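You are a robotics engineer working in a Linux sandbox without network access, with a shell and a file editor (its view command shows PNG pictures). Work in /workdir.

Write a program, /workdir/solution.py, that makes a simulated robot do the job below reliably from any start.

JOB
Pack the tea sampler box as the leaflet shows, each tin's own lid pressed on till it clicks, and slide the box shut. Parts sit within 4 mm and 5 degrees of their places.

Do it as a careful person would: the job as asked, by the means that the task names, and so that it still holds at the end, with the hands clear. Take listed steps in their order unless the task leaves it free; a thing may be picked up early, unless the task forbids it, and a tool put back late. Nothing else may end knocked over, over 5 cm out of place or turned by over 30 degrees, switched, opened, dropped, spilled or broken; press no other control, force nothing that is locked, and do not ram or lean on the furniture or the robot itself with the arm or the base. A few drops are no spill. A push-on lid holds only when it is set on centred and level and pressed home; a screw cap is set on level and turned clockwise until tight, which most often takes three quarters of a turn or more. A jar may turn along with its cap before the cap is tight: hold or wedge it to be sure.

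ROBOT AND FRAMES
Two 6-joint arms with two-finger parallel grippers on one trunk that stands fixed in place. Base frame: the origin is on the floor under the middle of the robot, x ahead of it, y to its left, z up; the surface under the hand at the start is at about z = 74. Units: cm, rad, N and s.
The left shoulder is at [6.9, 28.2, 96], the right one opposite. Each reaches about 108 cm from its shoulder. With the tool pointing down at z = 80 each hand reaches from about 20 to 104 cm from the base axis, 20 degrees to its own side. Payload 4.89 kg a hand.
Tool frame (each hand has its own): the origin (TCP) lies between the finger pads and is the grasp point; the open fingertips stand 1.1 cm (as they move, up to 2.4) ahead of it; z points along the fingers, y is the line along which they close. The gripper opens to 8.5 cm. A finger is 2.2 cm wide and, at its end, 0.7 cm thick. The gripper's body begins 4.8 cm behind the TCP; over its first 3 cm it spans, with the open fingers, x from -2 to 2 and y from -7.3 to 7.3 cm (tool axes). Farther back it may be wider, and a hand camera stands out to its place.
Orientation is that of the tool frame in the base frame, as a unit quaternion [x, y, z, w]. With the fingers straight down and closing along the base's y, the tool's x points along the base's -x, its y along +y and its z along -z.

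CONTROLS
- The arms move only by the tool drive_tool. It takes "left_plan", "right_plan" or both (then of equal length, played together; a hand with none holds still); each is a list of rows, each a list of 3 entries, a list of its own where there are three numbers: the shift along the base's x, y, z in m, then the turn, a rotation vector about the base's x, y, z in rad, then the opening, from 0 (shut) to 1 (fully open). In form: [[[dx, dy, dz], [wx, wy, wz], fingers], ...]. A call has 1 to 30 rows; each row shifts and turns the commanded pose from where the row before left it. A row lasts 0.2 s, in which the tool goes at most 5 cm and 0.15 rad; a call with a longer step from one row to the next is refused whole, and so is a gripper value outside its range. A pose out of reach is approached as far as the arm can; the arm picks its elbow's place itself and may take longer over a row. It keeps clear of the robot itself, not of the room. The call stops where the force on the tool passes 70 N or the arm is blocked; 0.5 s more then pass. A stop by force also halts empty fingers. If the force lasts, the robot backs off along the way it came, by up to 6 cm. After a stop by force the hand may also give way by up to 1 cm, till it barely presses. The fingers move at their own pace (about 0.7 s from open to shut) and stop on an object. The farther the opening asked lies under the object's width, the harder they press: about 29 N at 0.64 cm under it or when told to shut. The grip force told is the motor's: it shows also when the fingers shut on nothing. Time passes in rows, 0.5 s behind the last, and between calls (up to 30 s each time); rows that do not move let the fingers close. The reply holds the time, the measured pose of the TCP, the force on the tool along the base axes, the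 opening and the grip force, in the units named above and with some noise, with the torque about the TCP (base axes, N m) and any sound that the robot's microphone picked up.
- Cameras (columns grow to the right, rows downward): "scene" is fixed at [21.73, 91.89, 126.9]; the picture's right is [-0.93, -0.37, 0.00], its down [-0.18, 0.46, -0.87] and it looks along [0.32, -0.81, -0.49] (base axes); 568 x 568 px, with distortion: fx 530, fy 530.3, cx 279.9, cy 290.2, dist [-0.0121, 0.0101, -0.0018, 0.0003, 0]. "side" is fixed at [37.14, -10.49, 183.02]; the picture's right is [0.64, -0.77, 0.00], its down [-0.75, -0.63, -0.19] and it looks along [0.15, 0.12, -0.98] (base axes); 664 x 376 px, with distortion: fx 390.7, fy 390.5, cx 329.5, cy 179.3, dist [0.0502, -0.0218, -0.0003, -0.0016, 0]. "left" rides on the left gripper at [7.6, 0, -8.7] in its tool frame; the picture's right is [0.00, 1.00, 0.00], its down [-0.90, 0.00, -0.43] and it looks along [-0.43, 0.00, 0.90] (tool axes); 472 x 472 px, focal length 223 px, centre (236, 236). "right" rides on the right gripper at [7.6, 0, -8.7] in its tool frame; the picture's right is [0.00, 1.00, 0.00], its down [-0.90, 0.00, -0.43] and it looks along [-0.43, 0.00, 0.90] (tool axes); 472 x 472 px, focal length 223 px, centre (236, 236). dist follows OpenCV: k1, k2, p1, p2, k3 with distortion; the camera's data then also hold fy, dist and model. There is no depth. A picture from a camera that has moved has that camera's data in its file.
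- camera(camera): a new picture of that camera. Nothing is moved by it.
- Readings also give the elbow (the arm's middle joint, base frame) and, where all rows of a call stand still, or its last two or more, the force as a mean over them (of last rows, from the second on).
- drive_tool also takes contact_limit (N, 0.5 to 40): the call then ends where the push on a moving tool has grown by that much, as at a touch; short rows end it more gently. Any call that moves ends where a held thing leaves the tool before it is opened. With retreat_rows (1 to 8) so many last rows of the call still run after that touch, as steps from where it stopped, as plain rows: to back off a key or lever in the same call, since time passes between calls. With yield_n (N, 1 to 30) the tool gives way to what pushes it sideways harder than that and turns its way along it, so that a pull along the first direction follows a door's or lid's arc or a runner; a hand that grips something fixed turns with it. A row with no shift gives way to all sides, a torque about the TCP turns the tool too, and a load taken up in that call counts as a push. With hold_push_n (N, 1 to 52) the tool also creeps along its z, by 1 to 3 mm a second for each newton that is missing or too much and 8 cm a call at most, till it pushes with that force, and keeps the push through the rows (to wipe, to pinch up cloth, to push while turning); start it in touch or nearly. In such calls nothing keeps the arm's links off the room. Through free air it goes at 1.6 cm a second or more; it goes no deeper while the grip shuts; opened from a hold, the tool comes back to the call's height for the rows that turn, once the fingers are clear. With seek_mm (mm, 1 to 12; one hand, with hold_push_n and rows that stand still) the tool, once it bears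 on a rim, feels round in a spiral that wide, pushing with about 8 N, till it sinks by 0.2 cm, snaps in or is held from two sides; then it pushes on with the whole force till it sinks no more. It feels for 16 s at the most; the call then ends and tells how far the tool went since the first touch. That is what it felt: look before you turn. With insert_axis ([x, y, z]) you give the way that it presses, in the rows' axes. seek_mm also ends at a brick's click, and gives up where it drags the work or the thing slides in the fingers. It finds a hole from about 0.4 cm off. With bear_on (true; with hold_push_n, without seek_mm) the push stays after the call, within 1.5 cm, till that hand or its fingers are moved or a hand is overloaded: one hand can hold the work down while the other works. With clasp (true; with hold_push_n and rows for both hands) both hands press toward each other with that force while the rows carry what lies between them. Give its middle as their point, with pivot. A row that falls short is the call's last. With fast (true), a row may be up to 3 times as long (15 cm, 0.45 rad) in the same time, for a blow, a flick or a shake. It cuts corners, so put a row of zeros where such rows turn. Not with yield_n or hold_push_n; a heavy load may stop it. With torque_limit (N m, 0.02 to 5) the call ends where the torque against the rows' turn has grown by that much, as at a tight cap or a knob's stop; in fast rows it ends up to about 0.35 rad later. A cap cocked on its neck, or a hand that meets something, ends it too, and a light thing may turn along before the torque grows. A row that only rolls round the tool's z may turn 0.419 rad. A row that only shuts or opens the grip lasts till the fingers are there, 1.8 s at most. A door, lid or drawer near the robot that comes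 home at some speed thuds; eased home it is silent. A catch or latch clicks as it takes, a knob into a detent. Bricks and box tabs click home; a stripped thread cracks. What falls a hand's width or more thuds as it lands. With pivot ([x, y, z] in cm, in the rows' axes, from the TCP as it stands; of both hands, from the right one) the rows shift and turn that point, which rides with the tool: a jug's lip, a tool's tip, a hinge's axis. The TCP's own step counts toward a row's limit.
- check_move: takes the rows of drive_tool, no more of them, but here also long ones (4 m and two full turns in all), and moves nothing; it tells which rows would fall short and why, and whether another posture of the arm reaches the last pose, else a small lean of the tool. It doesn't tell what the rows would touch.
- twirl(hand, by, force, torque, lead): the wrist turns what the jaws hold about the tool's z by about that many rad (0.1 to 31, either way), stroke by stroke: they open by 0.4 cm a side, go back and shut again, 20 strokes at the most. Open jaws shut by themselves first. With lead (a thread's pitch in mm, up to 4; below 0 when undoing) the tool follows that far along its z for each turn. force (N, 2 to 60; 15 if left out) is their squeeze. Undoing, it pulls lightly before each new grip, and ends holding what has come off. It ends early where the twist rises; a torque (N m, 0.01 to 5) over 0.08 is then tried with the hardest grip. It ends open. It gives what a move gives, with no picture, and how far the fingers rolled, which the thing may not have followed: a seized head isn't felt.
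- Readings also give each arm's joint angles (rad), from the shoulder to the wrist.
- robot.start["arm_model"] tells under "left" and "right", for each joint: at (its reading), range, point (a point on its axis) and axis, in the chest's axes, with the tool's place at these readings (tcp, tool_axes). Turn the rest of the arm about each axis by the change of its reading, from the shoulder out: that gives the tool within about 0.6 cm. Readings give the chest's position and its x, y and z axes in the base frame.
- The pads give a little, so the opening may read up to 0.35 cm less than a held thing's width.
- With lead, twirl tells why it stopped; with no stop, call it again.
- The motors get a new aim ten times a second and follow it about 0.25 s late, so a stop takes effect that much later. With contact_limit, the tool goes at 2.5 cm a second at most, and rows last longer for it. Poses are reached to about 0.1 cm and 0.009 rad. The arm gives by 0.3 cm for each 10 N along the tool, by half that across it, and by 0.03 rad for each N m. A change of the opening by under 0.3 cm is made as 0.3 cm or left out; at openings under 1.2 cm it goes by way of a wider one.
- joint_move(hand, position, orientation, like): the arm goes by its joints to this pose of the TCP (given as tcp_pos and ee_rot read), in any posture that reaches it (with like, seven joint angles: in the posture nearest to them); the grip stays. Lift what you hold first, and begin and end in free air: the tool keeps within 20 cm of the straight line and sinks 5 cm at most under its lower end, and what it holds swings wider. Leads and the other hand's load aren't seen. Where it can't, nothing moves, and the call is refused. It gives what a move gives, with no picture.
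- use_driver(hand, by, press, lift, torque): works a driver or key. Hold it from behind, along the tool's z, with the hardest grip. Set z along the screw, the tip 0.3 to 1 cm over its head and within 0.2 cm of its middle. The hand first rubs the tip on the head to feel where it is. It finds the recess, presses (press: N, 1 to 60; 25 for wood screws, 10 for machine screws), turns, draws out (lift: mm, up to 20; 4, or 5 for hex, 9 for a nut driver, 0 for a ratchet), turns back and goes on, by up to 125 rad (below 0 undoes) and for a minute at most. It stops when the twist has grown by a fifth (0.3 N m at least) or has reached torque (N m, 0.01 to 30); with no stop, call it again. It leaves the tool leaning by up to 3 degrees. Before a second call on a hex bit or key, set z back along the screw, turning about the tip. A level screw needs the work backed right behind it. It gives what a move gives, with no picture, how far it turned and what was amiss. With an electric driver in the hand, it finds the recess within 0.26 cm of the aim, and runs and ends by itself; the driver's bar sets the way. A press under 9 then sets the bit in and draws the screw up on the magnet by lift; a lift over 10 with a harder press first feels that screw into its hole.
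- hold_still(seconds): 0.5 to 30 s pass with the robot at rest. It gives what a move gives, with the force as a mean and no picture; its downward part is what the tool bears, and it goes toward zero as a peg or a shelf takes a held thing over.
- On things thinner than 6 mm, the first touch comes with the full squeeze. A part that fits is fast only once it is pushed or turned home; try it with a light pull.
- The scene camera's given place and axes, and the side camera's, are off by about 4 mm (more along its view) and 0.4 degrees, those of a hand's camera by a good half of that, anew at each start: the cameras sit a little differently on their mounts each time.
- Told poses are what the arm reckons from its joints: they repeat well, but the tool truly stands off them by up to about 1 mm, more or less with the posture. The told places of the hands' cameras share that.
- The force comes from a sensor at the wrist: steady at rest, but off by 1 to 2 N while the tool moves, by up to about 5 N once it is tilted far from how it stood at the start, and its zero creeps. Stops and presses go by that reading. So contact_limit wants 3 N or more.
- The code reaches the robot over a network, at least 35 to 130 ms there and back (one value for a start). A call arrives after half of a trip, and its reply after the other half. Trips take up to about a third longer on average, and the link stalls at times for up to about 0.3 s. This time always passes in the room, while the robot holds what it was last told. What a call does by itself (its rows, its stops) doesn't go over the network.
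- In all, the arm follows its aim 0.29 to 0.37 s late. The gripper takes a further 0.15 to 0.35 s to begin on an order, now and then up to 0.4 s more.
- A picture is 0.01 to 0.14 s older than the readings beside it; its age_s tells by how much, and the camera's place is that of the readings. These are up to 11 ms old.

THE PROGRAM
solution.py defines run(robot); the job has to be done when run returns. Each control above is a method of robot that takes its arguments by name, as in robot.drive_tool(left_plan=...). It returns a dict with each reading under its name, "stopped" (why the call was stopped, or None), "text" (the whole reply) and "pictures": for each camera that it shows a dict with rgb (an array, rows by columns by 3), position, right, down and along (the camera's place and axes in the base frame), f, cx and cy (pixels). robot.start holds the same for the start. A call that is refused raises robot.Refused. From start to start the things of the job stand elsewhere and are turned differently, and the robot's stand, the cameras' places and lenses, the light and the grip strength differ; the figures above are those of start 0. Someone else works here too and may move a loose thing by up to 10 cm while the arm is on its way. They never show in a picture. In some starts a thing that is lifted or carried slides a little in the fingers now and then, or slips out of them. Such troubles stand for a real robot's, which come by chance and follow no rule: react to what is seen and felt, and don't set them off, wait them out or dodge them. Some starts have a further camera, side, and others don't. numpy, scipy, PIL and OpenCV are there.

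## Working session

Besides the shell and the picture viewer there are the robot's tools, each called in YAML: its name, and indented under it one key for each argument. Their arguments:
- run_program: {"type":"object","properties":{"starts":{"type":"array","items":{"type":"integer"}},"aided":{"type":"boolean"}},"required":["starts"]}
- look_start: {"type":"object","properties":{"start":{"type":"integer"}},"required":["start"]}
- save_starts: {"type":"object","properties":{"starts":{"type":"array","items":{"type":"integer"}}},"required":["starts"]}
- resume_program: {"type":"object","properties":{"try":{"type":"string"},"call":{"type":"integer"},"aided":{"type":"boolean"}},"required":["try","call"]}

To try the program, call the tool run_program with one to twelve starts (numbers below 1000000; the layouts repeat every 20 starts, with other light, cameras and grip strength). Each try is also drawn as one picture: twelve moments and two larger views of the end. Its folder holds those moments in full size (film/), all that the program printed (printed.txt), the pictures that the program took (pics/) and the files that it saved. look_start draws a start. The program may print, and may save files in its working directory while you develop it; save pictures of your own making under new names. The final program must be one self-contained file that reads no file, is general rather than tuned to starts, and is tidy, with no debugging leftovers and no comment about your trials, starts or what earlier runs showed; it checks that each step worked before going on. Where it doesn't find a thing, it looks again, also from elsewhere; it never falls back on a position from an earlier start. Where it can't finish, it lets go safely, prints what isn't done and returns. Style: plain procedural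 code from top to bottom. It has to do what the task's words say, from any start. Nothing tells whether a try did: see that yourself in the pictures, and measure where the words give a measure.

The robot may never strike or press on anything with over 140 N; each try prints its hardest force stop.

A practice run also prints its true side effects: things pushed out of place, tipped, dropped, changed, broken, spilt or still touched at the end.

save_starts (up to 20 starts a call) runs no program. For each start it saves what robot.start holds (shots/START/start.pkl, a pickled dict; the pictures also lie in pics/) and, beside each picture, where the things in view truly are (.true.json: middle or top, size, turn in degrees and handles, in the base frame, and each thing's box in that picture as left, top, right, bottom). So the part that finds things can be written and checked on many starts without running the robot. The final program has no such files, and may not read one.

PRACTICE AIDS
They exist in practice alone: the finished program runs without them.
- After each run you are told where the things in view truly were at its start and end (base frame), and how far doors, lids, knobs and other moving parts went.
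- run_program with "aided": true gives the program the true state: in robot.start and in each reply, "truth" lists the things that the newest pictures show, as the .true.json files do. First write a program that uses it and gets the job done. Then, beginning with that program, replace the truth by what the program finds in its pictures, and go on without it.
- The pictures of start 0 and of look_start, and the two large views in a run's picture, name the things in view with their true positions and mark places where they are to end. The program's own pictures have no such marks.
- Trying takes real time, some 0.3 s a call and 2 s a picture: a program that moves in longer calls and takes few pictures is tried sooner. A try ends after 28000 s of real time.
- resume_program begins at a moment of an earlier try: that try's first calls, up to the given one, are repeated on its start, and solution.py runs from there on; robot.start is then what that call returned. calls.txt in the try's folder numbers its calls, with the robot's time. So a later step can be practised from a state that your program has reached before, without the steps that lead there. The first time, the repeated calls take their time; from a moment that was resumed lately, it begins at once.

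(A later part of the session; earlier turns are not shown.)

```bash
cd /workdir; cat src/a_head.py src/b_geom.py src/c_arm.py
```

```text
"""Packs the tea sampler box in the leaflet's order: dividers, tins, their lids ("caps"), scoop, sliding lid.

Lengths are in cm, angles in degrees, poses are 4 x 4 matrices. Everything is located by matching the parts' edges
in the pictures of the hand cameras. Each part is measured again in the fingers and checked once it is in the box.
"""
from functools import cache
from itertools import cycle, product
from operator import itemgetter
from types import SimpleNamespace

import cv2
import numpy as np
from scipy.ndimage import gaussian_filter, maximum_filter
from scipy.optimize import linear_sum_assignment
from scipy.spatial.transform import Rotation

HANDS = ("left", "right")
SIDE, OTHER = {"left": 1, "right": -1}, {"left": "right", "right": "left"}
SHOULDER, ARM_OFFSET, ARM_LENGTH, WRIST_OFFSET, WRIST_LENGTH = (6.0, 42.0, 96.0), 13.4, 81.7, 10.0, 24.2
LEAST_SPAN, LEAST_RADIUS, FULL_OPENING = 16.0, 21.0, 8.53
MOUNT_SPREAD = [0.3, 0.3, 0.4, 0.004, 0.004, 0.004]
WORK_AREA = (24, 100, -54, 64)

# The box's frame lies on the table under its middle; x points to the end where the lid slides in.
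FLOOR, LEDGE, RIM, BOX_END = 0.6, 5.2, 6.2, 11.7
LONG_SEAT, SHORT_SEATS, SCOOP_SEAT, LID_SEAT = -1.7, (-5.3, 0.5, 6.3), 9.25, 0.2
CELLS = {"rooibos": (-8.2, 2.9), "blue pea": (-8.2, -2.9), "mint": (-2.4, 2.9), "fennel": (-2.4, -2.9),
         "hibiscus": (3.4, 2.9), "cacao": (3.4, -2.9)}
DIVIDER_HEIGHT, LONG_HALF, SHORT_HALF, LID_HALF = 3.6, 9.15, 5.55, 11.5
TIN_HEIGHT, CAP_HEIGHT, CAP_SEAT = 3.9, 1.2, 3.63
CLEAR_HEIGHT = RIM + 1.4

# How far a packed part may be from its seat: sideways, in height, in tilt and in yaw.
TOLERANCES = {"long": (0.3, 0.3, 4, 3), "short": (0.3, 0.3, 4, 3), "tin": (0.22, 0.3, 4, 180), "cap": (0.4, 0.65, 12, 180),
              "scoop": (0.27, 0.3, 5, 3.5), "lid": (0.25, 0.3, 3, 3)}

# Colours as log(red / green) and log(blue / green), with the table as grey. A tin is known by its tea.
COLOURS = {"rooibos tin": (0.48, -0.21), "blue pea tin": (-0.03, 0.12), "mint tin": (-0.09, -0.34),
           "fennel tin": (0.03, -0.34), "hibiscus tin": (0.42, 0.13), "cacao tin": (0.21, -0.09),
           "rooibos cap": (0.55, -0.92), "blue pea cap": (-0.5, 0.54), "mint cap": (-0.48, -0.4),
           "fennel cap": (0.14, -1.27), "hibiscus cap": (0.95, -0.05), "cacao cap": (0.33, -0.24)}
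DIVIDERS = ("long divider", "first short divider", "second short divider", "third short divider")
ORDER = (*DIVIDERS, *COLOURS, "scoop", "sliding lid")


class Trouble(Exception):
    """A step that did not work."""


# ---------------------------------------------------------------- geometry

def frame(x=0.0, y=0.0, z=0.0, yaw=0.0, pitch=0.0, roll=0.0):
    pose = np.eye(4)
    pose[:3, :3] = Rotation.from_euler("ZYX", [yaw, pitch, roll], degrees=True).as_matrix()
    pose[:3, 3] = x, y, z
    return pose


def nudge(step):
    """The pose for a shift and a rotation vector (rad)."""
    pose = np.eye(4)
    pose[:3, :3] = cv2.Rodrigues(np.asarray(step[3:6], float))[0]
    pose[:3, 3] = step[:3]
    return pose


def inverse(pose):
    return np.linalg.inv(pose)


def apply(pose, points):
    return np.asarray(points, float) @ pose[:3, :3].T + pose[:3, 3]


def raised(pose, height):
    return frame(z=height) @ pose


def wrap(angle):
    return (angle + 180.0) % 360.0 - 180.0


def yaw_of(pose):
    return np.degrees(np.arctan2(pose[1, 0], pose[0, 0]))


def tilt_of(pose):
    return np.degrees(np.arccos(np.clip(pose[2, 2], -1, 1)))


def unit(vectors):
    return vectors / (np.linalg.norm(vectors, axis=-1, keepdims=True) + 1e-9)


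def twist(a, b):
    """The shift and the rotation vector from pose a to pose b, along a's axes."""
    step = inverse(a) @ b
    return np.r_[step[:3, 3], Rotation.from_matrix(step[:3, :3]).as_rotvec()]


def apart(a, b):
    return np.linalg.norm(a[:2, 3] - b[:2, 3])


DOWN = frame(pitch=180.0)


def tool_at(x, y, z, yaw=0.0):
    """The tool pointing down; its camera looks towards yaw."""
    return frame(x, y, z, yaw) @ DOWN


def heading(tool):
    """The tool's yaw, as it would be if it were swung straight back to point down."""
    _, _, z, w = Rotation.from_matrix((tool @ DOWN)[:3, :3]).as_quat()
    return wrap(2 * np.degrees(np.arctan2(z, w)))


def backed(tool, distance):
    return tool @ frame(z=-distance)


def tip_length(width):
    """How far the fingertips stand ahead of the TCP at this opening."""
    return float(np.interp(width, [0.0, 1.5, 3.0, 4.85, 6.5, FULL_OPENING], [2.40, 2.43, 2.36, 2.14, 1.77, 1.1]))


# ---------------------------------------------------------------- shapes: edges to look for, blocks that they fill

ANY_STEP, DARK_ON_LEFT, THIN_LINE = 0, 1, 2


def line(a, b, count):
    """Edges are rows of a point, a direction and how the edge looks."""
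    a, b = np.array(a, float), np.array(b, float)
    points = a + np.outer((np.arange(count) + 0.5) / count, b - a)
    return np.hstack([points, np.tile([*unit(b - a), ANY_STEP], (count, 1))])


def circle(radius, z, count, x=0.0, y=0.0, look=ANY_STEP):
    cos, sin = np.cos(np.arange(count) * 2 * np.pi / count), np.sin(np.arange(count) * 2 * np.pi / count)
    return np.stack(np.broadcast_arrays(x + radius * cos, y + radius * sin, z, -sin, cos, 0.0, look), 1)


def mirrored(*edges):
    """The edges and their mirror images in y."""
    edges = np.vstack(edges)
    return np.vstack([edges, edges * [1, -1, 1, 1, -1, 1, 1]])


def rectangle(x0, x1, half, z, cut=0.2):
    side = [(x0, half - cut), (x0 + cut, half), (x1 - cut, half), (x1, half - cut)]
    corners = side + [(x, -y) for x, y in side[::-1]]
    return np.vstack([line((*a, z), (*b, z), max(1, int(2 * np.hypot(b[0] - a[0], b[1] - a[1]))))
                      for a, b in zip(corners, corners[1:] + corners[:1])])


def shape(edges, blocks, outline=False):
    """Blocks are rows of x0, x1, y0, y1, z0, z1. With outline, only steps against what lies behind the thing count."""
    return SimpleNamespace(edges=np.vstack(edges), blocks=np.array(blocks, float), outline=outline)


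def corners_of(thing):
    return thing.blocks[:, list(product((0, 1), (2, 3), (4, 5)))].reshape(-1, 3)


def box_shape(spots):
    edges = [mirrored(line((-11.5, 6.38, RIM), (11.5, 6.38, RIM), 44), line((-11.1, 5.6, RIM), (10.7, 5.6, RIM), 30),
                      line((11.68, 6.38, 0.5), (11.68, 6.38, 6), 8), line((-11.68, 6.38, 0.5), (-11.68, 6.38, 6), 8),
                      line((11.68, 6.1, RIM), (11.68, 6.3, RIM), 6)),
             line((-11.68, -6.2, RIM), (-11.68, 6.2, RIM), 30), line((-11.3, -5.4, RIM), (-11.3, 5.4, RIM), 12),
             line((11.68, -5.8, 5.18), (11.68, 5.8, 5.18), 30), line((10.9, -5.4, 5.18), (10.9, 5.4, 5.18), 18)]
    edges += [circle(2.1, 0.67, 28, *CELLS[name]) for name in spots]
    blocks = [(-11.7, 11.7, 5.6, 6.4, 0, RIM), (-11.7, 11.7, -6.4, -5.6, 0, RIM), (10.9, 11.7, -6.4, 6.4, 0, LEDGE),
              (-11.7, -10.9, -6.4, 6.4, 0, LEDGE), (-11.7, -11.3, -6.4, 6.4, 0, RIM), (-11.7, 11.7, -6.4, 6.4, 0, FLOOR)]
    return shape(edges, blocks)


def divider_shape(half, slots=()):
    """A standing divider as seen from above. The frame lies at the middle of the lower edge."""
    top = DIVIDER_HEIGHT
    ends = [-half] + [slot + side for slot in slots for side in (-0.25, 0.25)] + [half]
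    edges = [line((x, -0.13, top), (x, 0.13, top), 4) for x in ends]
    edges += [line((x, -0.13, 0), (x, 0.13, 0), 2) for x in (-half, half)]
    edges += [mirrored(line((a + 0.1, 0.2, top), (b - 0.1, 0.2, top), int(2 * (b - a))))
              for a, b in zip(ends[::2], ends[1::2])]
    edges += [mirrored(line((x, 0.2, 0.3), (x, 0.2, top - 0.3), 5)) for x in (-half, half)]
    return shape(edges, [(-half, half, -0.2, 0.2, 0, top)])


def board_shape(half, slots, open_side):
    """A divider as seen from any side; its slots open at the height open_side."""
    top = DIVIDER_HEIGHT
    edges = [line((-half, 0.2, z), (half, 0.2, z), int(3 * half)) for z in (0, top)]
    edges += [line((x, 0.2, 0.2), (x, 0.2, top - 0.2), 8) for x in (-half, half)]
    edges += [line((slot + side, 0.2, top / 2), (slot + side, 0.2, open_side), 6) for slot in slots for side in (-0.25, 0.25)]
    return shape([mirrored(*edges)], [(-half, half, -0.2, 0.2, 0, top)])


def rack_place(name):
    """Where a divider stands in the rack, whose frame lies on the table under the long one."""
    return frame(0, -4.0 * DIVIDERS.index(name), FLOOR)


def rack_shape(names):
    """The rack with the named dividers in it."""
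    edges = [rectangle(-5.0, 5.0, 7.75, FLOOR)[::2] - [0, 6, 0, 0, 0, 0, 0]]
    edges += [line((x, -13.7, 1.75), (x, 1.7, 1.75), 12) for x in (-4.5, -3.0, 3.0, 4.5)]
    blocks = [(-5, 5, -13.75, 1.75, 0, FLOOR), (3, 4.5, -13.75, 1.75, 0, 1.75), (-4.5, -3, -13.75, 1.75, 0, 1.75)]
    for name in names:
        divider, shift = LONG if name == DIVIDERS[0] else SHORT, rack_place(name)[:3, 3]
        edges.append(divider.edges + [*shift, 0, 0, 0, 0])
        blocks.append(divider.blocks[0] + shift.repeat(2))
    return shape(edges, blocks)


def round_blocks(radius, low, high):
    return [(-x, x, -y, y, low, high) for x, y in circle(radius, 0, 32)[1:8, :2]]


def marks(radius, z, painted):
    """A ring of points that are painted (1) or not (-1)."""
    return np.c_[circle(radius, z, 12)[:, :3], np.full(12, painted)]


def gripper_blocks(width):
    """What the gripper hides from its own camera."""
    inner, outer, tip = width / 2 - 0.25, width / 2 + 1.5, tip_length(width)
    return np.array([(-1.25, 1.25, inner, outer, -4, tip + 0.1), (-1.25, 1.25, -outer, -inner, -4, tip + 0.1),
                     (-2.0, 2.0, inner - 1, 8, -9, tip - 3.6), (-2.0, 2.0, -8, 1 - inner, -9, tip - 3.6),
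                     (-4.0, 2.6, -8, 8, -9, -4.6)])


@cache
def hand_shape(width):
    """Points along the outside of the fingers, the gripper's body, its camera and the wrist, and their blocks."""
    y, tip = width / 2, tip_length(width)
    finger = [(1.1, y, tip), (1.1, y + 0.65, tip), (1.1, y + 0.65, tip - 3.7), (1.1, y, tip - 3.7), (1.1, y, tip)]
    back = [(0.73, y + 1.3, tip - 0.65), (0.73, y + 1.3, tip - 3), (1.8, y + 2.2, tip - 4.4), (2.0, 7.3, -4.8),
            (2.0, 7.3, -7.8), (4.0, 4.0, -14.0), (6.0, 6.0, -24.0)]
    ways = [*zip(finger, finger[1:]), *zip(back, back[1:]), ((11.0, 3, -9.0), (7.0, 3, -6.5))]
    ways += [((x, y, z), (0, y, z)) for x, y, z in (finger[0], finger[1], back[0], (2.0, 2.0, -4.8), (11.0, 0, -9.0))]
    edges = mirrored(*[line(a, b, 6) for a, b in ways], *[line(a, np.add(a, 1e-3), 1) for a, _ in ways])
    edges = np.vstack([edges, (edges * [-1, 1, 1, -1, 1, 1, 1])[edges[:, 0] < 6.5]])
    blocks = [(-1.1, 1.1, y, y + 1.3, -4.8, tip), (-1.8, 1.8, 0, y + 2.4, -4.8, tip - 3.7), (-2, 2, 0, 7.3, -7.8, -4.8),
              (-4.5, 4.5, 0, 4.5, -24, -7.8), (2, 11, 0, 3, -12, -6.5)]
    return shape([edges], blocks + [(x0, x1, -y1, -y0, z0, z1) for x0, x1, y0, y1, z0, z1 in blocks])


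LONG_SLOTS = [seat - LONG_SEAT for seat in SHORT_SEATS]
EMPTY_BOX, FILLED_BOX = box_shape([name for name in CELLS if name != "cacao"]), box_shape([])
LONG, SHORT = divider_shape(LONG_HALF, LONG_SLOTS), divider_shape(SHORT_HALF)
LONG_BOARD, SHORT_BOARD = board_shape(LONG_HALF, LONG_SLOTS, DIVIDER_HEIGHT), board_shape(SHORT_HALF, [0], 0)
RACK = rack_shape([])
TIN = shape([circle(1.93, TIN_HEIGHT, 40, look=DARK_ON_LEFT)], round_blocks(2.3, 0, 3.05) + round_blocks(2.1, 3.0, 3.85))
WHOLE_TIN = shape([TIN.edges] + [circle(2.3, z, 28) for z in (0.1, 0.8, 2.1, 3.05)] + [circle(2.12, 3.85, 28)], TIN.blocks)
CAP = shape([circle(2.42, 1.12, 40), circle(2.42, 0, 40), circle(2.0, CAP_HEIGHT, 40, look=THIN_LINE)],
            round_blocks(2.42, 0, 1.12), outline=True)
WHOLE_CAP = shape([CAP.edges, circle(2.2, 0, 40)], CAP.blocks)
PAINT = {"tin": np.vstack([marks(1.5, 0, 1), marks(2.3, 0.45, 1), marks(2.3, 1.45, -1), marks(2.3, 2.6, 1),
                           marks(2.15, 3.5, -1), marks(1.1, 3.85, 1)]),
         "cap": np.vstack([marks(1.6, 0, 1), marks(1.6, CAP_HEIGHT, 1), marks(2.42, 0.6, 1)])}
SCOOP = shape([rectangle(0.3, 4.8, 1.3, 1.8, 0.6), rectangle(0.7, 4.55, 1.0, 1.8, 0.4),
               mirrored(line((-4.6, 0.68, 1.35), (0.1, 0.68, 1.35), 10), line((-4.6, 0.68, 0.4), (0.1, 0.68, 0.4), 10)),
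               line((-4.75, -0.5, 1.35), (-4.75, 0.5, 1.35), 3), line((-4.75, -0.5, 0.4), (-4.75, 0.5, 0.4), 3)],
              [(-4.75, 0.3, -0.68, 0.68, 0.4, 1.35), (0.6, 4.5, 1.0, 1.3, 0, 1.8), (0.6, 4.5, -1.3, -1.0, 0, 1.8),
               (0.6, 4.5, -1.3, 1.3, 0, 0.35)])
WHOLE_SCOOP = shape([rectangle(0.3, 4.8, 1.3, 1.7, 0.6), rectangle(0.35, 4.75, 1.25, 0.3, 0.6),
                     rectangle(0.7, 4.55, 1.0, 1.8, 0.4) * [1, 1, 1, -1, -1, -1, 0] + [0, 0, 0, 0, 0, 0, DARK_ON_LEFT],
                     *[rectangle(-4.75, 0.3, 0.68, z) for z in (0.4, 1.35)]],
                    [SCOOP.blocks[0], (0.6, 4.5, -1.25, 1.25, 0.3, 1.7), (0.35, 4.75, -0.7, 0.7, 0.3, 1.7)], outline=True)
SLIDER = shape([rectangle(-11.5, 11.5, 5.9, z) for z in (0.0, 0.4)] + [rectangle(-10.4, 6.0, 5.0, z) for z in (0.0, 0.4)]
               + [rectangle(10.2, 11.5, 5.3, 1.75)],
               [(-11.5, 11.5, 5.0, 5.9, 0, 0.4), (-11.5, 11.5, -5.9, -5.0, 0, 0.4), (-11.5, -10.4, -5.9, 5.9, 0, 0.4),
                (6.0, 11.5, -5.9, 5.9, 0, 0.4), (10.2, 11.5, -5.3, 5.3, 0, 1.75)], outline=True)
LEAFLET = shape([line((0.2, -20.8, 0.25), (0.2, 20.8, 0.25), 60), mirrored(line((0, 20.9, 0.1), (11.5, 20.9, 16.4), 30))],
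                [(12, 22, -20, 20, 0, 1)])
LEAFLET_ROOM = shape([LEAFLET.edges], [(0.7 * z - margin, 22, -20.9 - margin, 20.9 + margin, z, z + 1)
                                       for z, margin in enumerate(np.minimum(0.2 * np.arange(28), 0.6))])
OPEN_PADS = mirrored(line((1.1, 4.22, 0.70), (1.1, 4.80, 0.70), 5), line((0.8, 4.11, 0.69), (-0.5, 4.11, 0.69), 6),
                     line((-0.78, 4.11, 0.2), (-0.78, 4.11, -2.4), 10), line((1.1, 4.4, 0.3), (1.1, 4.4, -2.5), 8),
                     line((1.1, 4.91, 0.5), (1.1, 4.91, -0.1), 3))


# ---------------------------------------------------------------- the parts

def part_of(kind, seen, whole, middle, holds, width, seats, spins, pinches):
    """Seen and whole: its shape from above and from any side. Holds: the tool's poses in its frame from which it can be
    put in, the best first. Seats: its poses in the box. Spins: the turns that leave it alike. Pinches: further places
    to take it by, as a point, the direction in which the fingers close and the width there."""
    return SimpleNamespace(kind=kind, seen=seen, whole=whole, middle=np.array(middle, float), holds=holds, width=width,
                           seats=seats, spins=spins, pinches=pinches)


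def divider_part(name):
    z, is_long = DIVIDER_HEIGHT - 1.5 + tip_length(0.4), name == DIVIDERS[0]
    half = LONG_HALF if is_long else SHORT_HALF
    places = np.linspace(1.2 - half, half - 1.2, 9 if is_long else 7)
    pinches = [((x, 0, DIVIDER_HEIGHT / 2), (0, 0, 1), DIVIDER_HEIGHT) for x in places]
    pinches += [((x, 0, height), (0, 1, 0), 0.4) for x in (0.6 - half, *places[1::2], half - 0.6) for height in (0.6, 3.0)]
    if is_long:
        return part_of("long", LONG, LONG_BOARD, (0, 0, 1.8), [tool_at(0, 0, z, yaw) for yaw in (0, 180)], 0.4,
                       [frame(LONG_SEAT, 0, FLOOR)], [0], pinches)
    seats = [frame(SHORT_SEATS[DIVIDERS.index(name) - 1], 0, FLOOR, yaw) for yaw in (90, -90)]
    return part_of("short", SHORT, SHORT_BOARD, (0, 0, 1.8), [tool_at(-1.7, 0, z)], 0.4, seats, [0, 180], pinches)


def round_part(name):
    """Fingers reach into a corner cell only slantwise and set off towards the middle of the box."""
    (x, y), kind, spins = CELLS[name[:-4]], name[-3:], range(0, 360, 15)
    top, depths, width, z = (TIN_HEIGHT, (0.85, 0.24), 4.35, FLOOR) if kind == "tin" else (CAP_HEIGHT, (0.9, 0.5), 4.85, CAP_SEAT)
    shift, yaws, seats = 0.0, [0], [frame(x, y, z, yaw) for yaw in (90, -90)]
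    if x < SHORT_SEATS[0]:
        shift, yaws, seats = 0.75, [0, 180], [frame(x, y, z, -47 * np.sign(y))]
    holds = [tool_at(shift, 0, top - depth + tip_length(width), yaw) for depth in depths for yaw in yaws]
    across = circle(1, 0, 24)[:12, :3]
    if kind == "tin":
        pinches = [((0, 0, height), way, 4.6) for way in across for height in (0.1, 0.6, 1.5, 2.5)]
        pinches += [((1.7 * a, 1.7 * b, TIN_HEIGHT / 2), (0, 0, 1), TIN_HEIGHT) for a, b, _ in circle(1, 0, 12)[:, :3]]
        return part_of(kind, TIN, WHOLE_TIN, (0, 0, 1.55), holds, width, seats, spins, pinches)
    pinches = [((0, 0, 0.6), way, width) for way in across]
    pinches += [((1.9 * a, 1.9 * b, 0.6), (0, 0, 1), CAP_HEIGHT) for a, b, _ in circle(1, 0, 12)[:, :3]]
    return part_of(kind, CAP, WHOLE_CAP, (0, 0, 0.6), holds, width, seats, spins, pinches)


PARTS = {name: divider_part(name) for name in DIVIDERS} | {name: round_part(name) for name in COLOURS}
PARTS["scoop"] = part_of("scoop", SCOOP, WHOLE_SCOOP, (0, 0, 0.9),
                         [tool_at(2.55, -1.15, 1.0 + tip_length(0.3), yaw) for yaw in (0, 180)], 0.35,
                         [frame(SCOOP_SEAT, 0, FLOOR, -90)], [0],
                         [((x, 0, 0.85), way, width) for x in (-3.8, -2.4, -1.2) for way, width in (((0, 1, 0), 1.45), ((0, 0, 1), 1.2))]
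                         + [((2.55, 0, 0.9), (0, 1, 0), 2.6), ((2.55, 0, 0.9), (0, 0, 1), 1.8)])
PARTS["sliding lid"] = part_of("lid", SLIDER, SLIDER, (0, 0, 0.2),
                               [tool_at(10.85, 0, 0.55 + tip_length(1.3), yaw) for yaw in (90, -90)], 1.35,
                               [frame(LID_SEAT, 0, LEDGE)], [0],
                               [((10.85, y, 1.2), (1, 0, 0), 1.35) for y in (-4, 0, 4)]
                               + [((x, y, 0.2), (0, 0, 1), 0.4) for x in (-10.9, 0, 8) for y in (-5.3, 5.3)])


# ---------------------------------------------------------------- moving

def tool_pose(job, hand):
    pose = frame(*job.now[hand + "_tcp_pos"])
    pose[:3, :3] = Rotation.from_quat(job.now[hand + "_ee_rot"]).as_matrix()
    return pose


def opening(job, hand):
    return job.now[hand + "_gripper_width"]


def posture(hand, tool):
    """The angle of the arm's last joint, which turns 175 degrees either way, and its leeway between too far and too near."""
    wrist = backed(tool, WRIST_LENGTH)[:3, 3] - np.multiply(SHOULDER, (1, SIDE[hand], 1))
    azimuth = np.arctan2(wrist[1], wrist[0]) + SIDE[hand] * np.arcsin(min(1.0, ARM_OFFSET / np.hypot(*wrist[:2])))
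    normal = np.array([-np.sin(azimuth), np.cos(azimuth), 0])
    ahead = unit(np.cross(tool[:3, 2], normal))
    span = np.linalg.norm(np.cross(wrist - WRIST_OFFSET * ahead, normal))
    other = wrist[:2] + (0, SIDE[hand] * (2 * SHOULDER[1] - 6))
    near = min(span - LEAST_SPAN, np.hypot(*wrist[:2]) - LEAST_RADIUS, np.hypot(*other) - LEAST_RADIUS - 7)
    return np.degrees(np.arctan2(-ahead @ tool[:3, 1], -ahead @ tool[:3, 0])), min(ARM_LENGTH - span, 4 * near)


def wrist_angle(hand, tool):
    return posture(hand, tool)[0]


def within_reach(hand, tool):
    angle, spare = posture(hand, tool)
    return abs(angle) < 171.5 and spare > 1.5


def way(hand, a, b, shares):
    """Poses on the straight way from a to b, turning the way round that the wrist can."""
    yaw, turn = heading(a), wrap(heading(b) - heading(a))
    turn += 360.0 * round((wrist_angle(hand, b) - wrist_angle(hand, a) - turn) / 360.0)
    first, last = (np.r_[pose[:3, 3], difference(tool_at(0, 0, 0, heading(pose)), pose)[1]] for pose in (a, b))
    return [nudge(first + share * (last - first)) @ tool_at(0, 0, 0, yaw + share * turn) for share in shares]


def difference(a, b):
    """The shift (cm) and the turn (rad) from pose a to pose b, along the base's axes."""
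    return b[:3, 3] - a[:3, 3], Rotation.from_matrix(b[:3, :3] @ a[:3, :3].T).as_rotvec()


def stretch(hand, a, b, step):
    """Poses, one a row, from a to b; long ways begin and end slowly."""
    poses = way(hand, a, b, np.linspace(0, 1, 9))
    turn = 8 * max(np.linalg.norm(turn) for _, turn in map(difference, poses, poses[1:]))
    count = max(1, int(np.ceil(max(np.linalg.norm(b[:3, 3] - a[:3, 3]) / step, turn / 0.14))))
    speeds = [0.5] + [1.0] * (count - 1) + [0.5] if count > 2 and step > 1 else [1.0] * count
    return way(hand, a, b, np.cumsum(speeds) / sum(speeds))


def route(job, hand, goals, step):
    poses = [job.aim[hand]]
    for goal in goals:
        if not np.allclose(goal, poses[-1]):
            poses += stretch(hand, poses[-1], goal, step)
    return poses[1:] or poses


def play(job, hand, poses, **options):
    """Drives a hand through the poses. Returns why it stopped, or None."""
    for first in range(0, len(poses), 30):
        chain = [job.aim[hand]] + poses[first:first + 30]
        rows = [[(shift / 100).tolist(), turn.tolist(), job.fingers[hand] / FULL_OPENING]
                for shift, turn in map(difference, chain, chain[1:])]
        job.now = job.robot.drive_tool(**{hand + "_plan": rows}, **options)
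        stopped = job.now["stopped"]
        job.clicked |= "snap" in str(job.now.get("heard"))
        job.aim[hand] = halted_aim(chain, tool_pose(job, hand)) if stopped else chain[-1]
        grip = job.grips[hand]
        if grip and ("left the tool" in str(stopped) or opening(job, hand) < max(grip.width - 0.5, 0.4 * grip.width)):
            job.aim[hand] = tool_pose(job, hand)
            job.grips[hand], job.loose[grip.name] = None, job.aim[hand] @ grip.pose
            raise Trouble(f"the {grip.name} slipped out of the fingers")
        if "left the tool" in str(stopped):
            ahead = first + int(np.argmin([np.linalg.norm(twist(job.aim[hand], pose)) for pose in chain[1:]]))
            return play(job, hand, route(job, hand, [poses[ahead]], 1.5) + poses[ahead + 1:], **options)
        if stopped:
            return stopped
    return None


def halted_aim(poses, reached):
    """Where on its rows the commanded pose was left by a stop."""
    fine = [a @ nudge(share * twist(a, b)) for a, b in zip(poses, poses[1:]) for share in np.linspace(0, 1, 21)]
    gaps = [np.linalg.norm(np.concatenate(difference(pose, reached)) * [1, 1, 1, 5, 5, 5]) for pose in fine]
    return fine[int(np.argmin(gaps))] if min(gaps) < 0.3 else reached


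def move(job, hand, *goals, step=4.0):
    """Through free air; the hand has to arrive."""
    for _ in range(3):
        stopped = play(job, hand, route(job, hand, goals, step))
        if stopped:
            raise Trouble(f"the {hand} hand was stopped: {stopped}")
        shift, turn = difference(tool_pose(job, hand), goals[-1])
        if np.linalg.norm(shift) < 0.3 and np.linalg.norm(turn) < 0.02:
            return
        rest(job, hand)
        job.aim[hand], goals = tool_pose(job, hand), goals[-1:]
    raise Trouble(f"the {hand} hand cannot reach its goal")


def rest(job, hand):
    play(job, hand, [job.aim[hand]])


def settle(job, hand, goal, within=0.04):
    """Ends a move in free air by taking out what the joints' dead band leaves."""
    move(job, hand, goal, step=2.0)
    for _ in range(4):
        shift = goal[:3, 3] - tool_pose(job, hand)[:3, 3]
        if np.linalg.norm(shift[:2]) < within:
            break
        play(job, hand, [frame(*(0.6 * shift)) @ job.aim[hand]])
        job.aim[hand] = frame(*(-0.3 * shift)) @ job.aim[hand]


def feel(job, hand, *goals, limit=4.0, step=0.4):
    """Moves gently until it touches something. Returns how far it then is from the last goal, else zero."""
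    if play(job, hand, route(job, hand, goals, step), contact_limit=limit):
        return float(np.linalg.norm(tool_pose(job, hand)[:3, 3] - goals[-1][:3, 3]))
    return 0.0


def set_fingers(job, hand, width):
    job.fingers[hand] = float(np.clip(width, 0.0, FULL_OPENING))
    play(job, hand, [job.aim[hand]] * 3)
    return opening(job, hand)


def let_go(job, hand, more=0.5):
    """Opens the fingers a little and draws back along them."""
    grip, job.grips[hand] = job.grips[hand], None
    if grip:
        job.loose[grip.name] = tool_pose(job, hand) @ grip.pose
    set_fingers(job, hand, opening(job, hand) + more)
    play(job, hand, route(job, hand, [backed(job.aim[hand], 5.0)], 1.5))


def things(job, but=None):
    """The poses and shapes of all that is known to be on the table."""
    found = [(job.box, FILLED_BOX), (job.rack, RACK), (job.leaflet, LEAFLET_ROOM)]
    found += [(pose, PARTS[name].seen) for name, pose in job.loose.items() if name != but]
    found += [(job.box @ pose, PARTS[name].seen) for name, pose in job.packed.items() if name != but]
    return [(pose, thing) for pose, thing in found if pose is not None]


def gaps(points, others, enough=3.0):
    """Each point's distance, up to enough, from the things; below zero inside one."""
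    least = np.full(len(points), enough)
    for pose, thing in others:
        low, high = thing.blocks[:, 0::2], thing.blocks[:, 1::2]
        local = (points - pose[:3, 3]) @ pose[:3, :3]
        near = ((local > low.min(0) - enough) & (local < high.max(0) + enough)).all(1)
        outside = np.maximum(low - local[near, None], local[near, None] - high)
        distances = np.linalg.norm(np.maximum(outside, 0), axis=2) + np.minimum(outside.max(2), 0)
        least[near] = np.minimum(least[near], distances.min(1))
    return least


def gap(points, others, enough=3.0):
    return gaps(points, others, enough).min()


def leaflet_gap(job, points):
    return gap(points, [] if job.leaflet is None else [(job.leaflet, LEAFLET_ROOM)])


def bulk(job, hand):
    """Points of the hand and of what it holds, in the tool's frame."""
    grip, points = job.grips[hand], hand_shape(job.fingers[hand]).edges[::3, :3]
    return np.vstack([points, apply(grip.pose, corners_of(PARTS[grip.name].seen))]) if grip else points


def detour(job, grip, start, end):
    """A corner for the way from start to end that keeps the carried part from passing over the box and other parts."""
    offset = apply(grip.pose, PARTS[grip.name].middle)
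    first, last = apply(start, offset), apply(end, offset)
    others = np.array([pose[:2, 3] for pose in job.loose.values() if pose is not None] + [(0, 0)])

    def cost(corner):
        points = np.vstack([np.linspace(first, corner, 20), np.linspace(corner, last, 20)])
        over_parts = np.linalg.norm(points[:, None, :2] - others, axis=2).min(1) < 5.0
        over_walls = (np.abs(apply(inverse(job.box), points)[:, :2]) < (14.0, 8.7)).all(1)
        weights = 1 + 3 * over_parts + 6 * over_walls + 20 * (points[:, 0] < WORK_AREA[0] + 14)
        blocked = leaflet_gap(job, points - (0, 0, 3)) < 3.0
        return weights[1:] @ np.linalg.norm(np.diff(points, axis=0), axis=1) + 1000 * blocked

    corners = [(first + last) / 2] + [last + point for radius in (7, 11, 16) for point in circle(radius, 0, 24)[:, :3]]
    corner = min(corners, key=cost)
    before, after = np.linalg.norm(corner - first), np.linalg.norm(last - corner)
    pose = way(grip.hand, start, end, [before / (before + after + 1e-6)])[0]
    return frame(*(corner - apply(pose, offset))[:2]) @ pose


def travel(job, hand, goal):
    """Up, across above the things on the table and clear of the leaflet, and down."""
    points, grip = bulk(job, hand), job.grips[hand]
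    for height in job.table[hand] + (CLEAR_HEIGHT if grip else CLEAR_HEIGHT + 3) + np.arange(0, 24, 3):
        start, end = (raised(pose, max(0.0, height - apply(pose, points)[:, 2].min())) for pose in (job.aim[hand], goal))
        goals = [start, detour(job, grip, start, end), end] if grip else [start, end]
        swept = np.vstack([apply(pose, points) for a, b in zip(goals, goals[1:]) for pose in way(hand, a, b, np.linspace(0, 1, 9))])
        sag = max(0.0, height - 0.3 - swept[:, 2].min())
        if leaflet_gap(job, swept + (0, 0, sag)) > 1.3:
            break
    move(job, hand, *[raised(pose, sag) for pose in goals], goal, step=3.0 if grip else 4.5)


def park(job, hand, busy=np.eye(4)):
    """Takes a hand out of the way; further ahead if the other one will be busy near its usual place."""
    usual, further = (tool_at(x, SIDE[hand] * y, job.table[hand] + 32.0) for x, y in ((36, 48), (70, 54)))
    goal = usual if apart(usual, busy) > 30 else further
    if apart(job.aim[hand], goal) > 1:
        travel(job, hand, goal)


def take_on(job, hand, place):
    """Gives the work at a place to this hand."""
    park(job, OTHER[hand], place)
    job.worker = hand
    return hand


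def hand_cost(job, hand, place):
    """Favours the hand on that side of the table and the one that is at work already."""
    return max(0.0, -SIDE[hand] * place[1, 3] - 6) / 12 + 0.4 * (hand != job.worker)


def hand_for(job, place):
    return take_on(job, "left" if place[1, 3] > 0 else "right", place)
```

```bash
cd /workdir; cat src/d_vision.py src/e_search.py | head -330
```

```text
# ---------------------------------------------------------------- seeing

def camera_pose(picture):
    axes = np.array([picture["right"], picture["down"], picture["along"]], float).T
    pose = frame(*picture["position"])
    pose[:3, :3] = Rotation.from_matrix(axes).as_matrix()
    return pose


def take(job, hand):
    """A picture from a hand's camera, with the tool's pose and opening at that moment."""
    picture = job.robot.camera(camera=hand)["pictures"][hand]
    return SimpleNamespace(hand=hand, rgb=cv2.GaussianBlur(np.asarray(picture["rgb"], np.float32), (0, 0), 0.7),
                           tool=camera_pose(picture) @ inverse(job.told_mount[hand]), width=opening(job, hand),
                           f=picture["f"], centre=np.array([picture["cx"], picture["cy"]]) - 0.5)


def eye(job, view):
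    return view.tool @ job.mount[view.hand]


def pixels(view, points):
    """Where points in the camera's frame show."""
    return view.centre + view.f * points[..., :2] / np.maximum(points[..., 2:], 0.1)


def sample(image, at):
    at = np.asarray(at, np.float32)
    return cv2.remap(image, at[..., 0], at[..., 1], cv2.INTER_CUBIC, borderMode=cv2.BORDER_REPLICATE)


def hidden(origin, points, blocks):
    """Which points the blocks hide from an eye at origin."""
    rays = origin - points
    rays[np.abs(rays) < 1e-9] = 1e-9
    low = (blocks[None, :, 0::2] + 0.04 - points[:, None]) / rays[:, None]
    high = (blocks[None, :, 1::2] - 0.04 - points[:, None]) / rays[:, None]
    enter, leave = np.minimum(low, high).max(2), np.maximum(low, high).min(2)
    return ((leave > enter) & (leave > 0) & (enter < 1)).any(1)


def in_sight(job, view, points, covers=()):
    """Which points (base frame) the picture shows. Covers are the poses and shapes of things that may be in the way."""
    camera = eye(job, view)
    at = pixels(view, apply(inverse(camera), points))
    seen = (at.min(1) > 5) & (at.max(1) < len(view.rgb) - 6)
    for pose, blocks in [(view.tool, gripper_blocks(view.width))] + [(pose, thing.blocks) for pose, thing in covers]:
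        seen &= ~hidden(apply(inverse(pose), camera[:3, 3]), apply(inverse(pose), points), blocks)
    return seen


def edges_in_sight(job, view, thing, pose, covers=()):
    points = thing.edges[:, :3]
    seen = in_sight(job, view, apply(pose, points), [(pose, thing), *covers])
    if thing.outline:
        beyond = 2 * points - apply(inverse(pose), eye(job, view)[:3, 3])
        seen &= ~hidden(beyond, points, thing.blocks) | (thing.edges[:, 6] != ANY_STEP)
    return thing.edges[seen]


def find_edges(view, to_camera, edges, reach):
    """Looks across each edge for its step in colour or its thin line. Returns the pixel, the normal and a weight."""
    at = pixels(view, apply(to_camera, edges[:, :3]))
    along = unit(pixels(view, apply(to_camera, edges[:, :3] + 0.02 * edges[:, 3:6])) - at)
    normal = along[:, ::-1] * [1, -1]
    offsets = np.arange(-reach - 2, reach + 2.01, 0.25)
    across = at[:, None] + offsets[None, :, None] * normal[:, None]
    profile = sum(sample(view.rgb, across + k * along[:, None]) for k in (-1.2, 0, 1.2)) / 3
    change, offsets = profile[:, 8:-4] - profile[:, 4:-8], offsets[7:-7]
    steps = np.linalg.norm(change, axis=2) * ((change.sum(2) <= 0) | (edges[:, 6:] != DARK_ON_LEFT))
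    lines = np.sqrt(np.maximum(((profile[:, 6:-6] - profile[:, :-12]) * (profile[:, 6:-6] - profile[:, 12:])).sum(2), 0))
    slope = np.where(edges[:, 6:] == THIN_LINE, 2 * lines, steps)
    before, middle, after = slope[:, :-2], slope[:, 1:-1], slope[:, 2:]
    score = np.where((middle > before) & (middle >= after), middle * np.exp(-0.85 * (offsets / reach) ** 2), 0)
    best = np.arange(len(at)), score.argmax(1)
    vertex = (before[best] - after[best]) / (2 * (before[best] - 2 * middle[best] + after[best]) - 1e-6)
    found = at + (offsets[best[1]] + 0.25 * np.clip(vertex, -0.5, 0.5))[:, None] * normal
    return found, normal, np.where(score[best] > 2.5, np.minimum(1.0, middle[best] / 14), 0) ** 2


def align(terms, layout, spread, reaches, guess=0.0):
    """Finds the unknowns that lay edges onto pictures. Terms are pairs of a view and edges; layout(unknowns) gives
    each term's transform into its camera. Returns the unknowns and, for each term, which edges are confirmed."""
    spread = np.array(spread, float)
    x = np.zeros(len(spread)) + guess
    for reach in reaches:
        found = [find_edges(view, to_camera, edges, reach)
                 for (view, edges), to_camera in zip(terms, layout(x * spread))]
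        strength = np.concatenate([weights for _, _, weights in found])

        def misses(trial):
            return np.concatenate([((pixels(view, apply(to_camera, edges[:, :3])) - at) * normal).sum(1) for
                                   (view, edges), to_camera, (at, normal, _) in zip(terms, layout(trial * spread), found)])

        slopes = np.stack([(misses(x + step) - misses(x)) / 0.01 for step in 0.01 * np.eye(len(x))], 1)
        for _ in range(5):
            miss = misses(x)
            weighted = slopes.T * strength / (1 + (miss / (0.28 * reach)) ** 2)
            x = x - np.linalg.solve(weighted @ slopes + 0.5 * np.eye(len(x)), weighted @ miss + 0.5 * x)
    confirmed = (np.abs(misses(x)) < 0.8) & (strength > 0.1)
    return x * spread, np.split(confirmed, np.cumsum([len(edges) for _, edges in terms])[:-1])


def fit(job, views, thing, pose, spread, reaches=(4, 2.5, 1.5), covers=()):
    """Refines a thing's pose. Spread tells how far each shift and turn (rad), in its own frame, may be off.
    Returns the pose and the share of its edges that the pictures confirm."""
    terms = [(view, edges_in_sight(job, view, thing, pose, covers)) for view in views]
    terms = [(view, edges) for view, edges in terms if len(edges) >= 6]
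    if not terms:
        return pose, 0.0
    to_cameras = [inverse(eye(job, view)) @ pose for view, _ in terms]
    step, confirmed = align(terms, lambda x: [to_camera @ nudge(x) for to_camera in to_cameras], spread, reaches)
    return pose @ nudge(step), float(np.concatenate(confirmed).mean())


def fit_widely(job, views, thing, pose, spread, offsets, covers=()):
    """The best of several fits that begin at these offsets from the pose; the pose itself is given a head start."""
    trials = [fit(job, views, thing, pose @ offset, spread, (5, 3, 1.5), covers) for offset in [np.eye(4), *offsets]]
    return max(trials, key=lambda trial: trial[1] + 0.08 * (trial is trials[0]))


def viewpoint(point, height, yaw, ahead=9.0):
    """The tool pose whose camera, that high above the point, sees it so many degrees ahead of straight down."""
    return tool_at(*point[:2], point[2] + height - 8.7, yaw) @ frame(x=height * np.tan(np.radians(ahead)) - 7.6)


def look(job, hand, tool):
    """Takes a picture from this pose, or from as near to it as the arm reaches."""
    towards_ease = unit(np.array([50, SIDE[hand] * 30, tool[2, 3]]) - tool[:3, 3])
    tools = [frame(*(distance * towards_ease)) @ tool for distance in range(30)]
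    attempt(job, travel, hand, next((tool for tool in tools if posture(hand, tool)[1] > 3.0), tool))
    rest(job, hand)
    return take(job, hand)


def calibrate_on_fingers(job, hand, views):
    """Works out how the camera sits on its hand from the open fingers."""
    terms, mount = [(view, OPEN_PADS) for view in views], job.told_mount[hand]
    trials = [align(terms, lambda x: [inverse(mount @ nudge(x))] * len(terms), MOUNT_SPREAD, (5, 3.5, 2.5, 1.5),
                    [a, b, 0, 0, 0, 0]) for a in (0, -1, 1) for b in (0, -1, 1)]
    job.mount[hand] = mount @ nudge(max(trials, key=lambda trial: np.mean(trial[1]))[0])


def calibrate_on_box(job, hand, views):
    """Refines that with several sights of the empty box. Returns the share of its edges that are confirmed."""
    mount, box = job.mount[hand], job.box
    terms = [(view, OPEN_PADS) for view in views] * 2
    terms += [(view, edges_in_sight(job, view, EMPTY_BOX, box)) for view in views]

    def layout(x):
        to_camera = inverse(mount @ nudge(x[:6]))
        placed = box @ nudge([*x[6:9], 0, 0, x[9]])
        return [to_camera] * 2 * len(views) + [to_camera @ inverse(view.tool) @ placed for view in views]

    x, confirmed = align(terms, layout, MOUNT_SPREAD + [1.0, 1.0, 1.0, 0.05], (4, 2.5, 1.5, 1.5))
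    job.mount[hand], job.box = mount @ nudge(x[:6]), box @ nudge([*x[6:9], 0, 0, x[9]])
    job.table[hand] = job.box[2, 3]
    return float(np.concatenate(confirmed[-len(views):]).mean())


# ---------------------------------------------------------------- finding things

def clear_at(job, view, at):
    """1 for the pixels (a 2-d array of them) that lie in the picture and clear of the fingers."""
    coarse = np.stack(np.meshgrid(*[np.arange(0, len(view.rgb), 4.0)] * 2), -1)
    rays = np.dstack([(coarse - view.centre) / view.f, np.ones(coarse.shape[:2])])
    clear = in_sight(job, view, apply(eye(job, view), 30 * rays.reshape(-1, 3))).reshape(coarse.shape[:2])
    return cv2.remap(np.uint8(clear), at[..., 0] / 4, at[..., 1] / 4, cv2.INTER_NEAREST)


def from_above(job, view, xs, ys, z):
    """The picture laid onto a level grid at height z, and where on it the view is clear."""
    camera = eye(job, view)
    points = apply(inverse(camera), np.stack(np.broadcast_arrays(xs[:, None], ys[None, :], z), -1))
    at = pixels(view, points).astype(np.float32)
    blur = 0.4 * view.f * (xs[1] - xs[0]) / (camera[2, 3] - z)
    return sample(cv2.GaussianBlur(view.rgb, (0, 0), blur), at), clear_at(job, view, at)


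def edge_map(job, views, xs, ys, z):
    """The edges at height z on which the views agree, as complex numbers with twice the edge's direction."""
    total, count = 0, 0
    for view in views:
        image, clear = from_above(job, view, xs, ys, z)
        along_x, along_y = np.gradient(image, axis=(0, 1))
        field = -((along_x + 1j * along_y) ** 2).sum(2)
        total, count = total + clear * field / (np.abs(field) + 60), count + clear
    return gaussian_filter(total / (count + 0.2), 1.0).astype(np.complex64)


def search(job, views, thing, area, count, turn=360.0):
    """The likeliest poses of a thing that stands on the table within an area (x0, x1, y0, y1), with their scores."""
    table = job.table[views[0].hand]
    edges = thing.edges[(np.abs(thing.edges[:, 5]) < 0.5) & (thing.edges[:, 2] > 0.2) & (thing.edges[:, 6] != THIN_LINE)]
    edges = edges[::1 + len(edges) // 120]
    places, ways, levels = edges[:, 0] + 1j * edges[:, 1], edges[:, 3] + 1j * edges[:, 4], np.round(2 * edges[:, 2]) / 2
    pad = int(4 * np.abs(places).max()) + 2
    xs, ys = (np.arange(low - pad / 4, high + pad / 4, 0.25) for low, high in (area[:2], area[2:]))
    maps = {level: edge_map(job, views, xs, ys, table + edges[levels == level, 2].mean()) for level in set(levels)}
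    yaws = np.linspace(0, turn, max(1, int(np.radians(turn) * pad / 3)), endpoint=False)
    scores = []
    for spin in np.exp(1j * np.radians(yaws)):
        cells = np.round(4 * np.c_[(spin * places).real, (spin * places).imag]).astype(int)
        scores.append(sum((maps[level][pad + i:i - pad:2, pad + j:j - pad:2] * np.complex64(np.conj(spin * way) ** 2)).real
                          for (i, j), way, level in zip(cells, ways, levels)) / len(edges))
    scores = np.array(scores)
    peaks = np.argwhere((scores == maximum_filter(scores, (7, 9, 9), mode=("wrap", "nearest", "nearest"))) & (scores > 0.05))
    peaks = sorted(peaks, key=lambda peak: -scores[tuple(peak)])[:count]
    return [(frame(xs[pad + 2 * i], ys[pad + 2 * j], table, yaws[k]), scores[k, i, j]) for k, i, j in peaks]


def best_fit(job, views, thing, area, turn=360.0):
    """The pose of a thing within an area, and how sure it is (0 to 1)."""
    best = None, 0.0
    for pose, score in search(job, views, thing, area, 3, turn):
        pose, support = fit(job, views, thing, pose, [0.5, 0.5, 0, 0, 0, 0.05 * (turn > 0)])
        best = max(best, (pose, (score + support) / 2), key=itemgetter(1))
    return best


def around(pose, reach):
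    x, y = pose[:2, 3]
    return x - reach, x + reach, y - reach, y + reach


def colours_at(job, view, points):
    points = points[in_sight(job, view, points)]
    return sample(view.rgb, pixels(view, apply(inverse(eye(job, view)), points))[None])[0] if len(points) else points


def tint(job, views, pose, z):
    """The colour on top of a round thing in the view with the least glare, and the share of it that glare leaves."""
    points = apply(pose, np.vstack([circle(radius, z, 12)[:, :3] for radius in (0.6, 1.0, 1.4)]))
    seen = [colours_at(job, view, points) / job.grey[view.hand] for view in views]
    colours = [np.median(colours, 0) for colours in seen if len(colours) > 0.6 * len(points)] or [np.ones(3)]
    colour = min(colours, key=min) + 0.03
    return np.log(colour[[0, 2]] / colour[1]), min(1.0, (0.62 / colour.min()) ** 2)


def mismatch(name, colour, strength):
    """How far a colour is from that of the named tin or cap; another one's is about 1 away."""
    return np.linalg.norm(colour - strength * np.array(COLOURS[name])) / (0.25 if name.endswith("tin") else 0.9)


def over_box(job, pose):
    x, y, _ = np.abs(apply(inverse(job.box), pose[:3, 3]))
    return x < 12.5 and y < 7.5


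def find_round_things(job, views, names):
    """Shares out the round things in the views among the named tins and caps."""
    spots = []
    for kind, thing, z in (("tin", TIN, TIN_HEIGHT - 0.5), ("cap", CAP, CAP_HEIGHT)):
        for pose, score in search(job, views, thing, WORK_AREA, 40, 0.0):
            if score > 0.33 and not over_box(job, pose):
                spot = next((spot for spot in spots if any(apart(pose, seen[0]) < 3.5 for seen in spot.values())), None)
                if spot is None:
                    spots.append(spot := {})
                spot.setdefault(kind, (pose, score, *tint(job, views, pose, z)))
    costs = np.zeros((len(names), len(spots) + len(names)))
    for row, name in enumerate(names):
        for column, spot in enumerate(spots):
            if name[-3:] in spot:
                _, score, colour, strength = spot[name[-3:]]
                least = 0.25 if name.endswith("tin") else 0.42
                costs[row, column] = min(0.0, least - score + 0.4 * mismatch(name, colour, strength) ** 2)
    return {names[row]: spots[column][names[row][-3:]][0]
            for row, column in zip(*linear_sum_assignment(costs)) if costs[row, column] < 0}


def find_loose_things(job, views):
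    """Updates the places of the loose parts that stand upright on the table or in the rack. Returns their names."""
    found = find_round_things(job, views, [name for name in job.loose if name in COLOURS])
    racked = [name for name in DIVIDERS if name in job.loose and (job.rack is None or name not in job.lost)]
    if racked:
        rack, sure = best_fit(job, views, rack_shape(racked), WORK_AREA if job.rack is None else around(job.rack, 12))
        if sure > 0.5:
            job.rack = rack
            found.update({name: rack @ rack_place(name) for name in racked})
    for name in {"scoop", "sliding lid"} & set(job.loose):
        pose, sure = best_fit(job, views, PARTS[name].seen, WORK_AREA)
        if sure > 0.5 and not over_box(job, pose):
            found[name] = pose
    job.loose.update(found)
    return set(found)


def find_box(job, views, area):
    """Once parts hide the marks on its floor, the box's ends are told apart by how it stood before."""
    pose, sure = best_fit(job, views, EMPTY_BOX if job.box is None else FILLED_BOX, area)
    if sure > 0.5:
        turned = job.box is not None and abs(wrap(yaw_of(pose) - yaw_of(job.box))) > 90
        job.box = pose @ frame(yaw=180.0 * turned)
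    return sure > 0.5


def find_leaflet(job, views):
    """It leans back behind the box. Its foot is found first, then its sides."""
    foot, sure = best_fit(job, views, LEAFLET, (job.box[0, 3], WORK_AREA[1], -45, 45))
    if sure > 0.5:
        foot = foot @ frame(yaw=180.0 * (foot[0, 0] < 0))
        job.leaflet = fit_widely(job, views, LEAFLET, foot, [0.5, 0.5, 0, 0, 0, 0.02], [frame(y=y) for y in range(-7, 8)])[0]


def overview(job, hand, shift):
    """Pictures of this hand's half of the table."""
    park(job, OTHER[hand])
    job.fingers[hand] = FULL_OPENING
    return [look(job, hand, tool_at(x + shift, SIDE[hand] * (y - shift), job.table[hand] + 35.0))
            for x, y in ((78, 24), (64, 33), (50, 20), (37, 32))]


def table_colour(job, views):
    points = np.array([(x, y, job.table[views[0].hand]) for x in range(45, 75, 2) for y in range(-35, 36, 2)])
    return np.median(np.vstack([colours_at(job, view, points) for view in views]), 0)


def survey(job, shifts):
    """Finds the box, the leaflet and the loose parts, looking again from elsewhere while one is missing."""
    views = []
    for shift in shifts:
        for hand in HANDS:
            own = overview(job, hand, shift)
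            if hand not in job.grey:
                calibrate_on_fingers(job, hand, own)
                job.grey[hand] = table_colour(job, own)
            views += own
        if not find_box(job, views, WORK_AREA):
            continue
        if job.leaflet is None:
```

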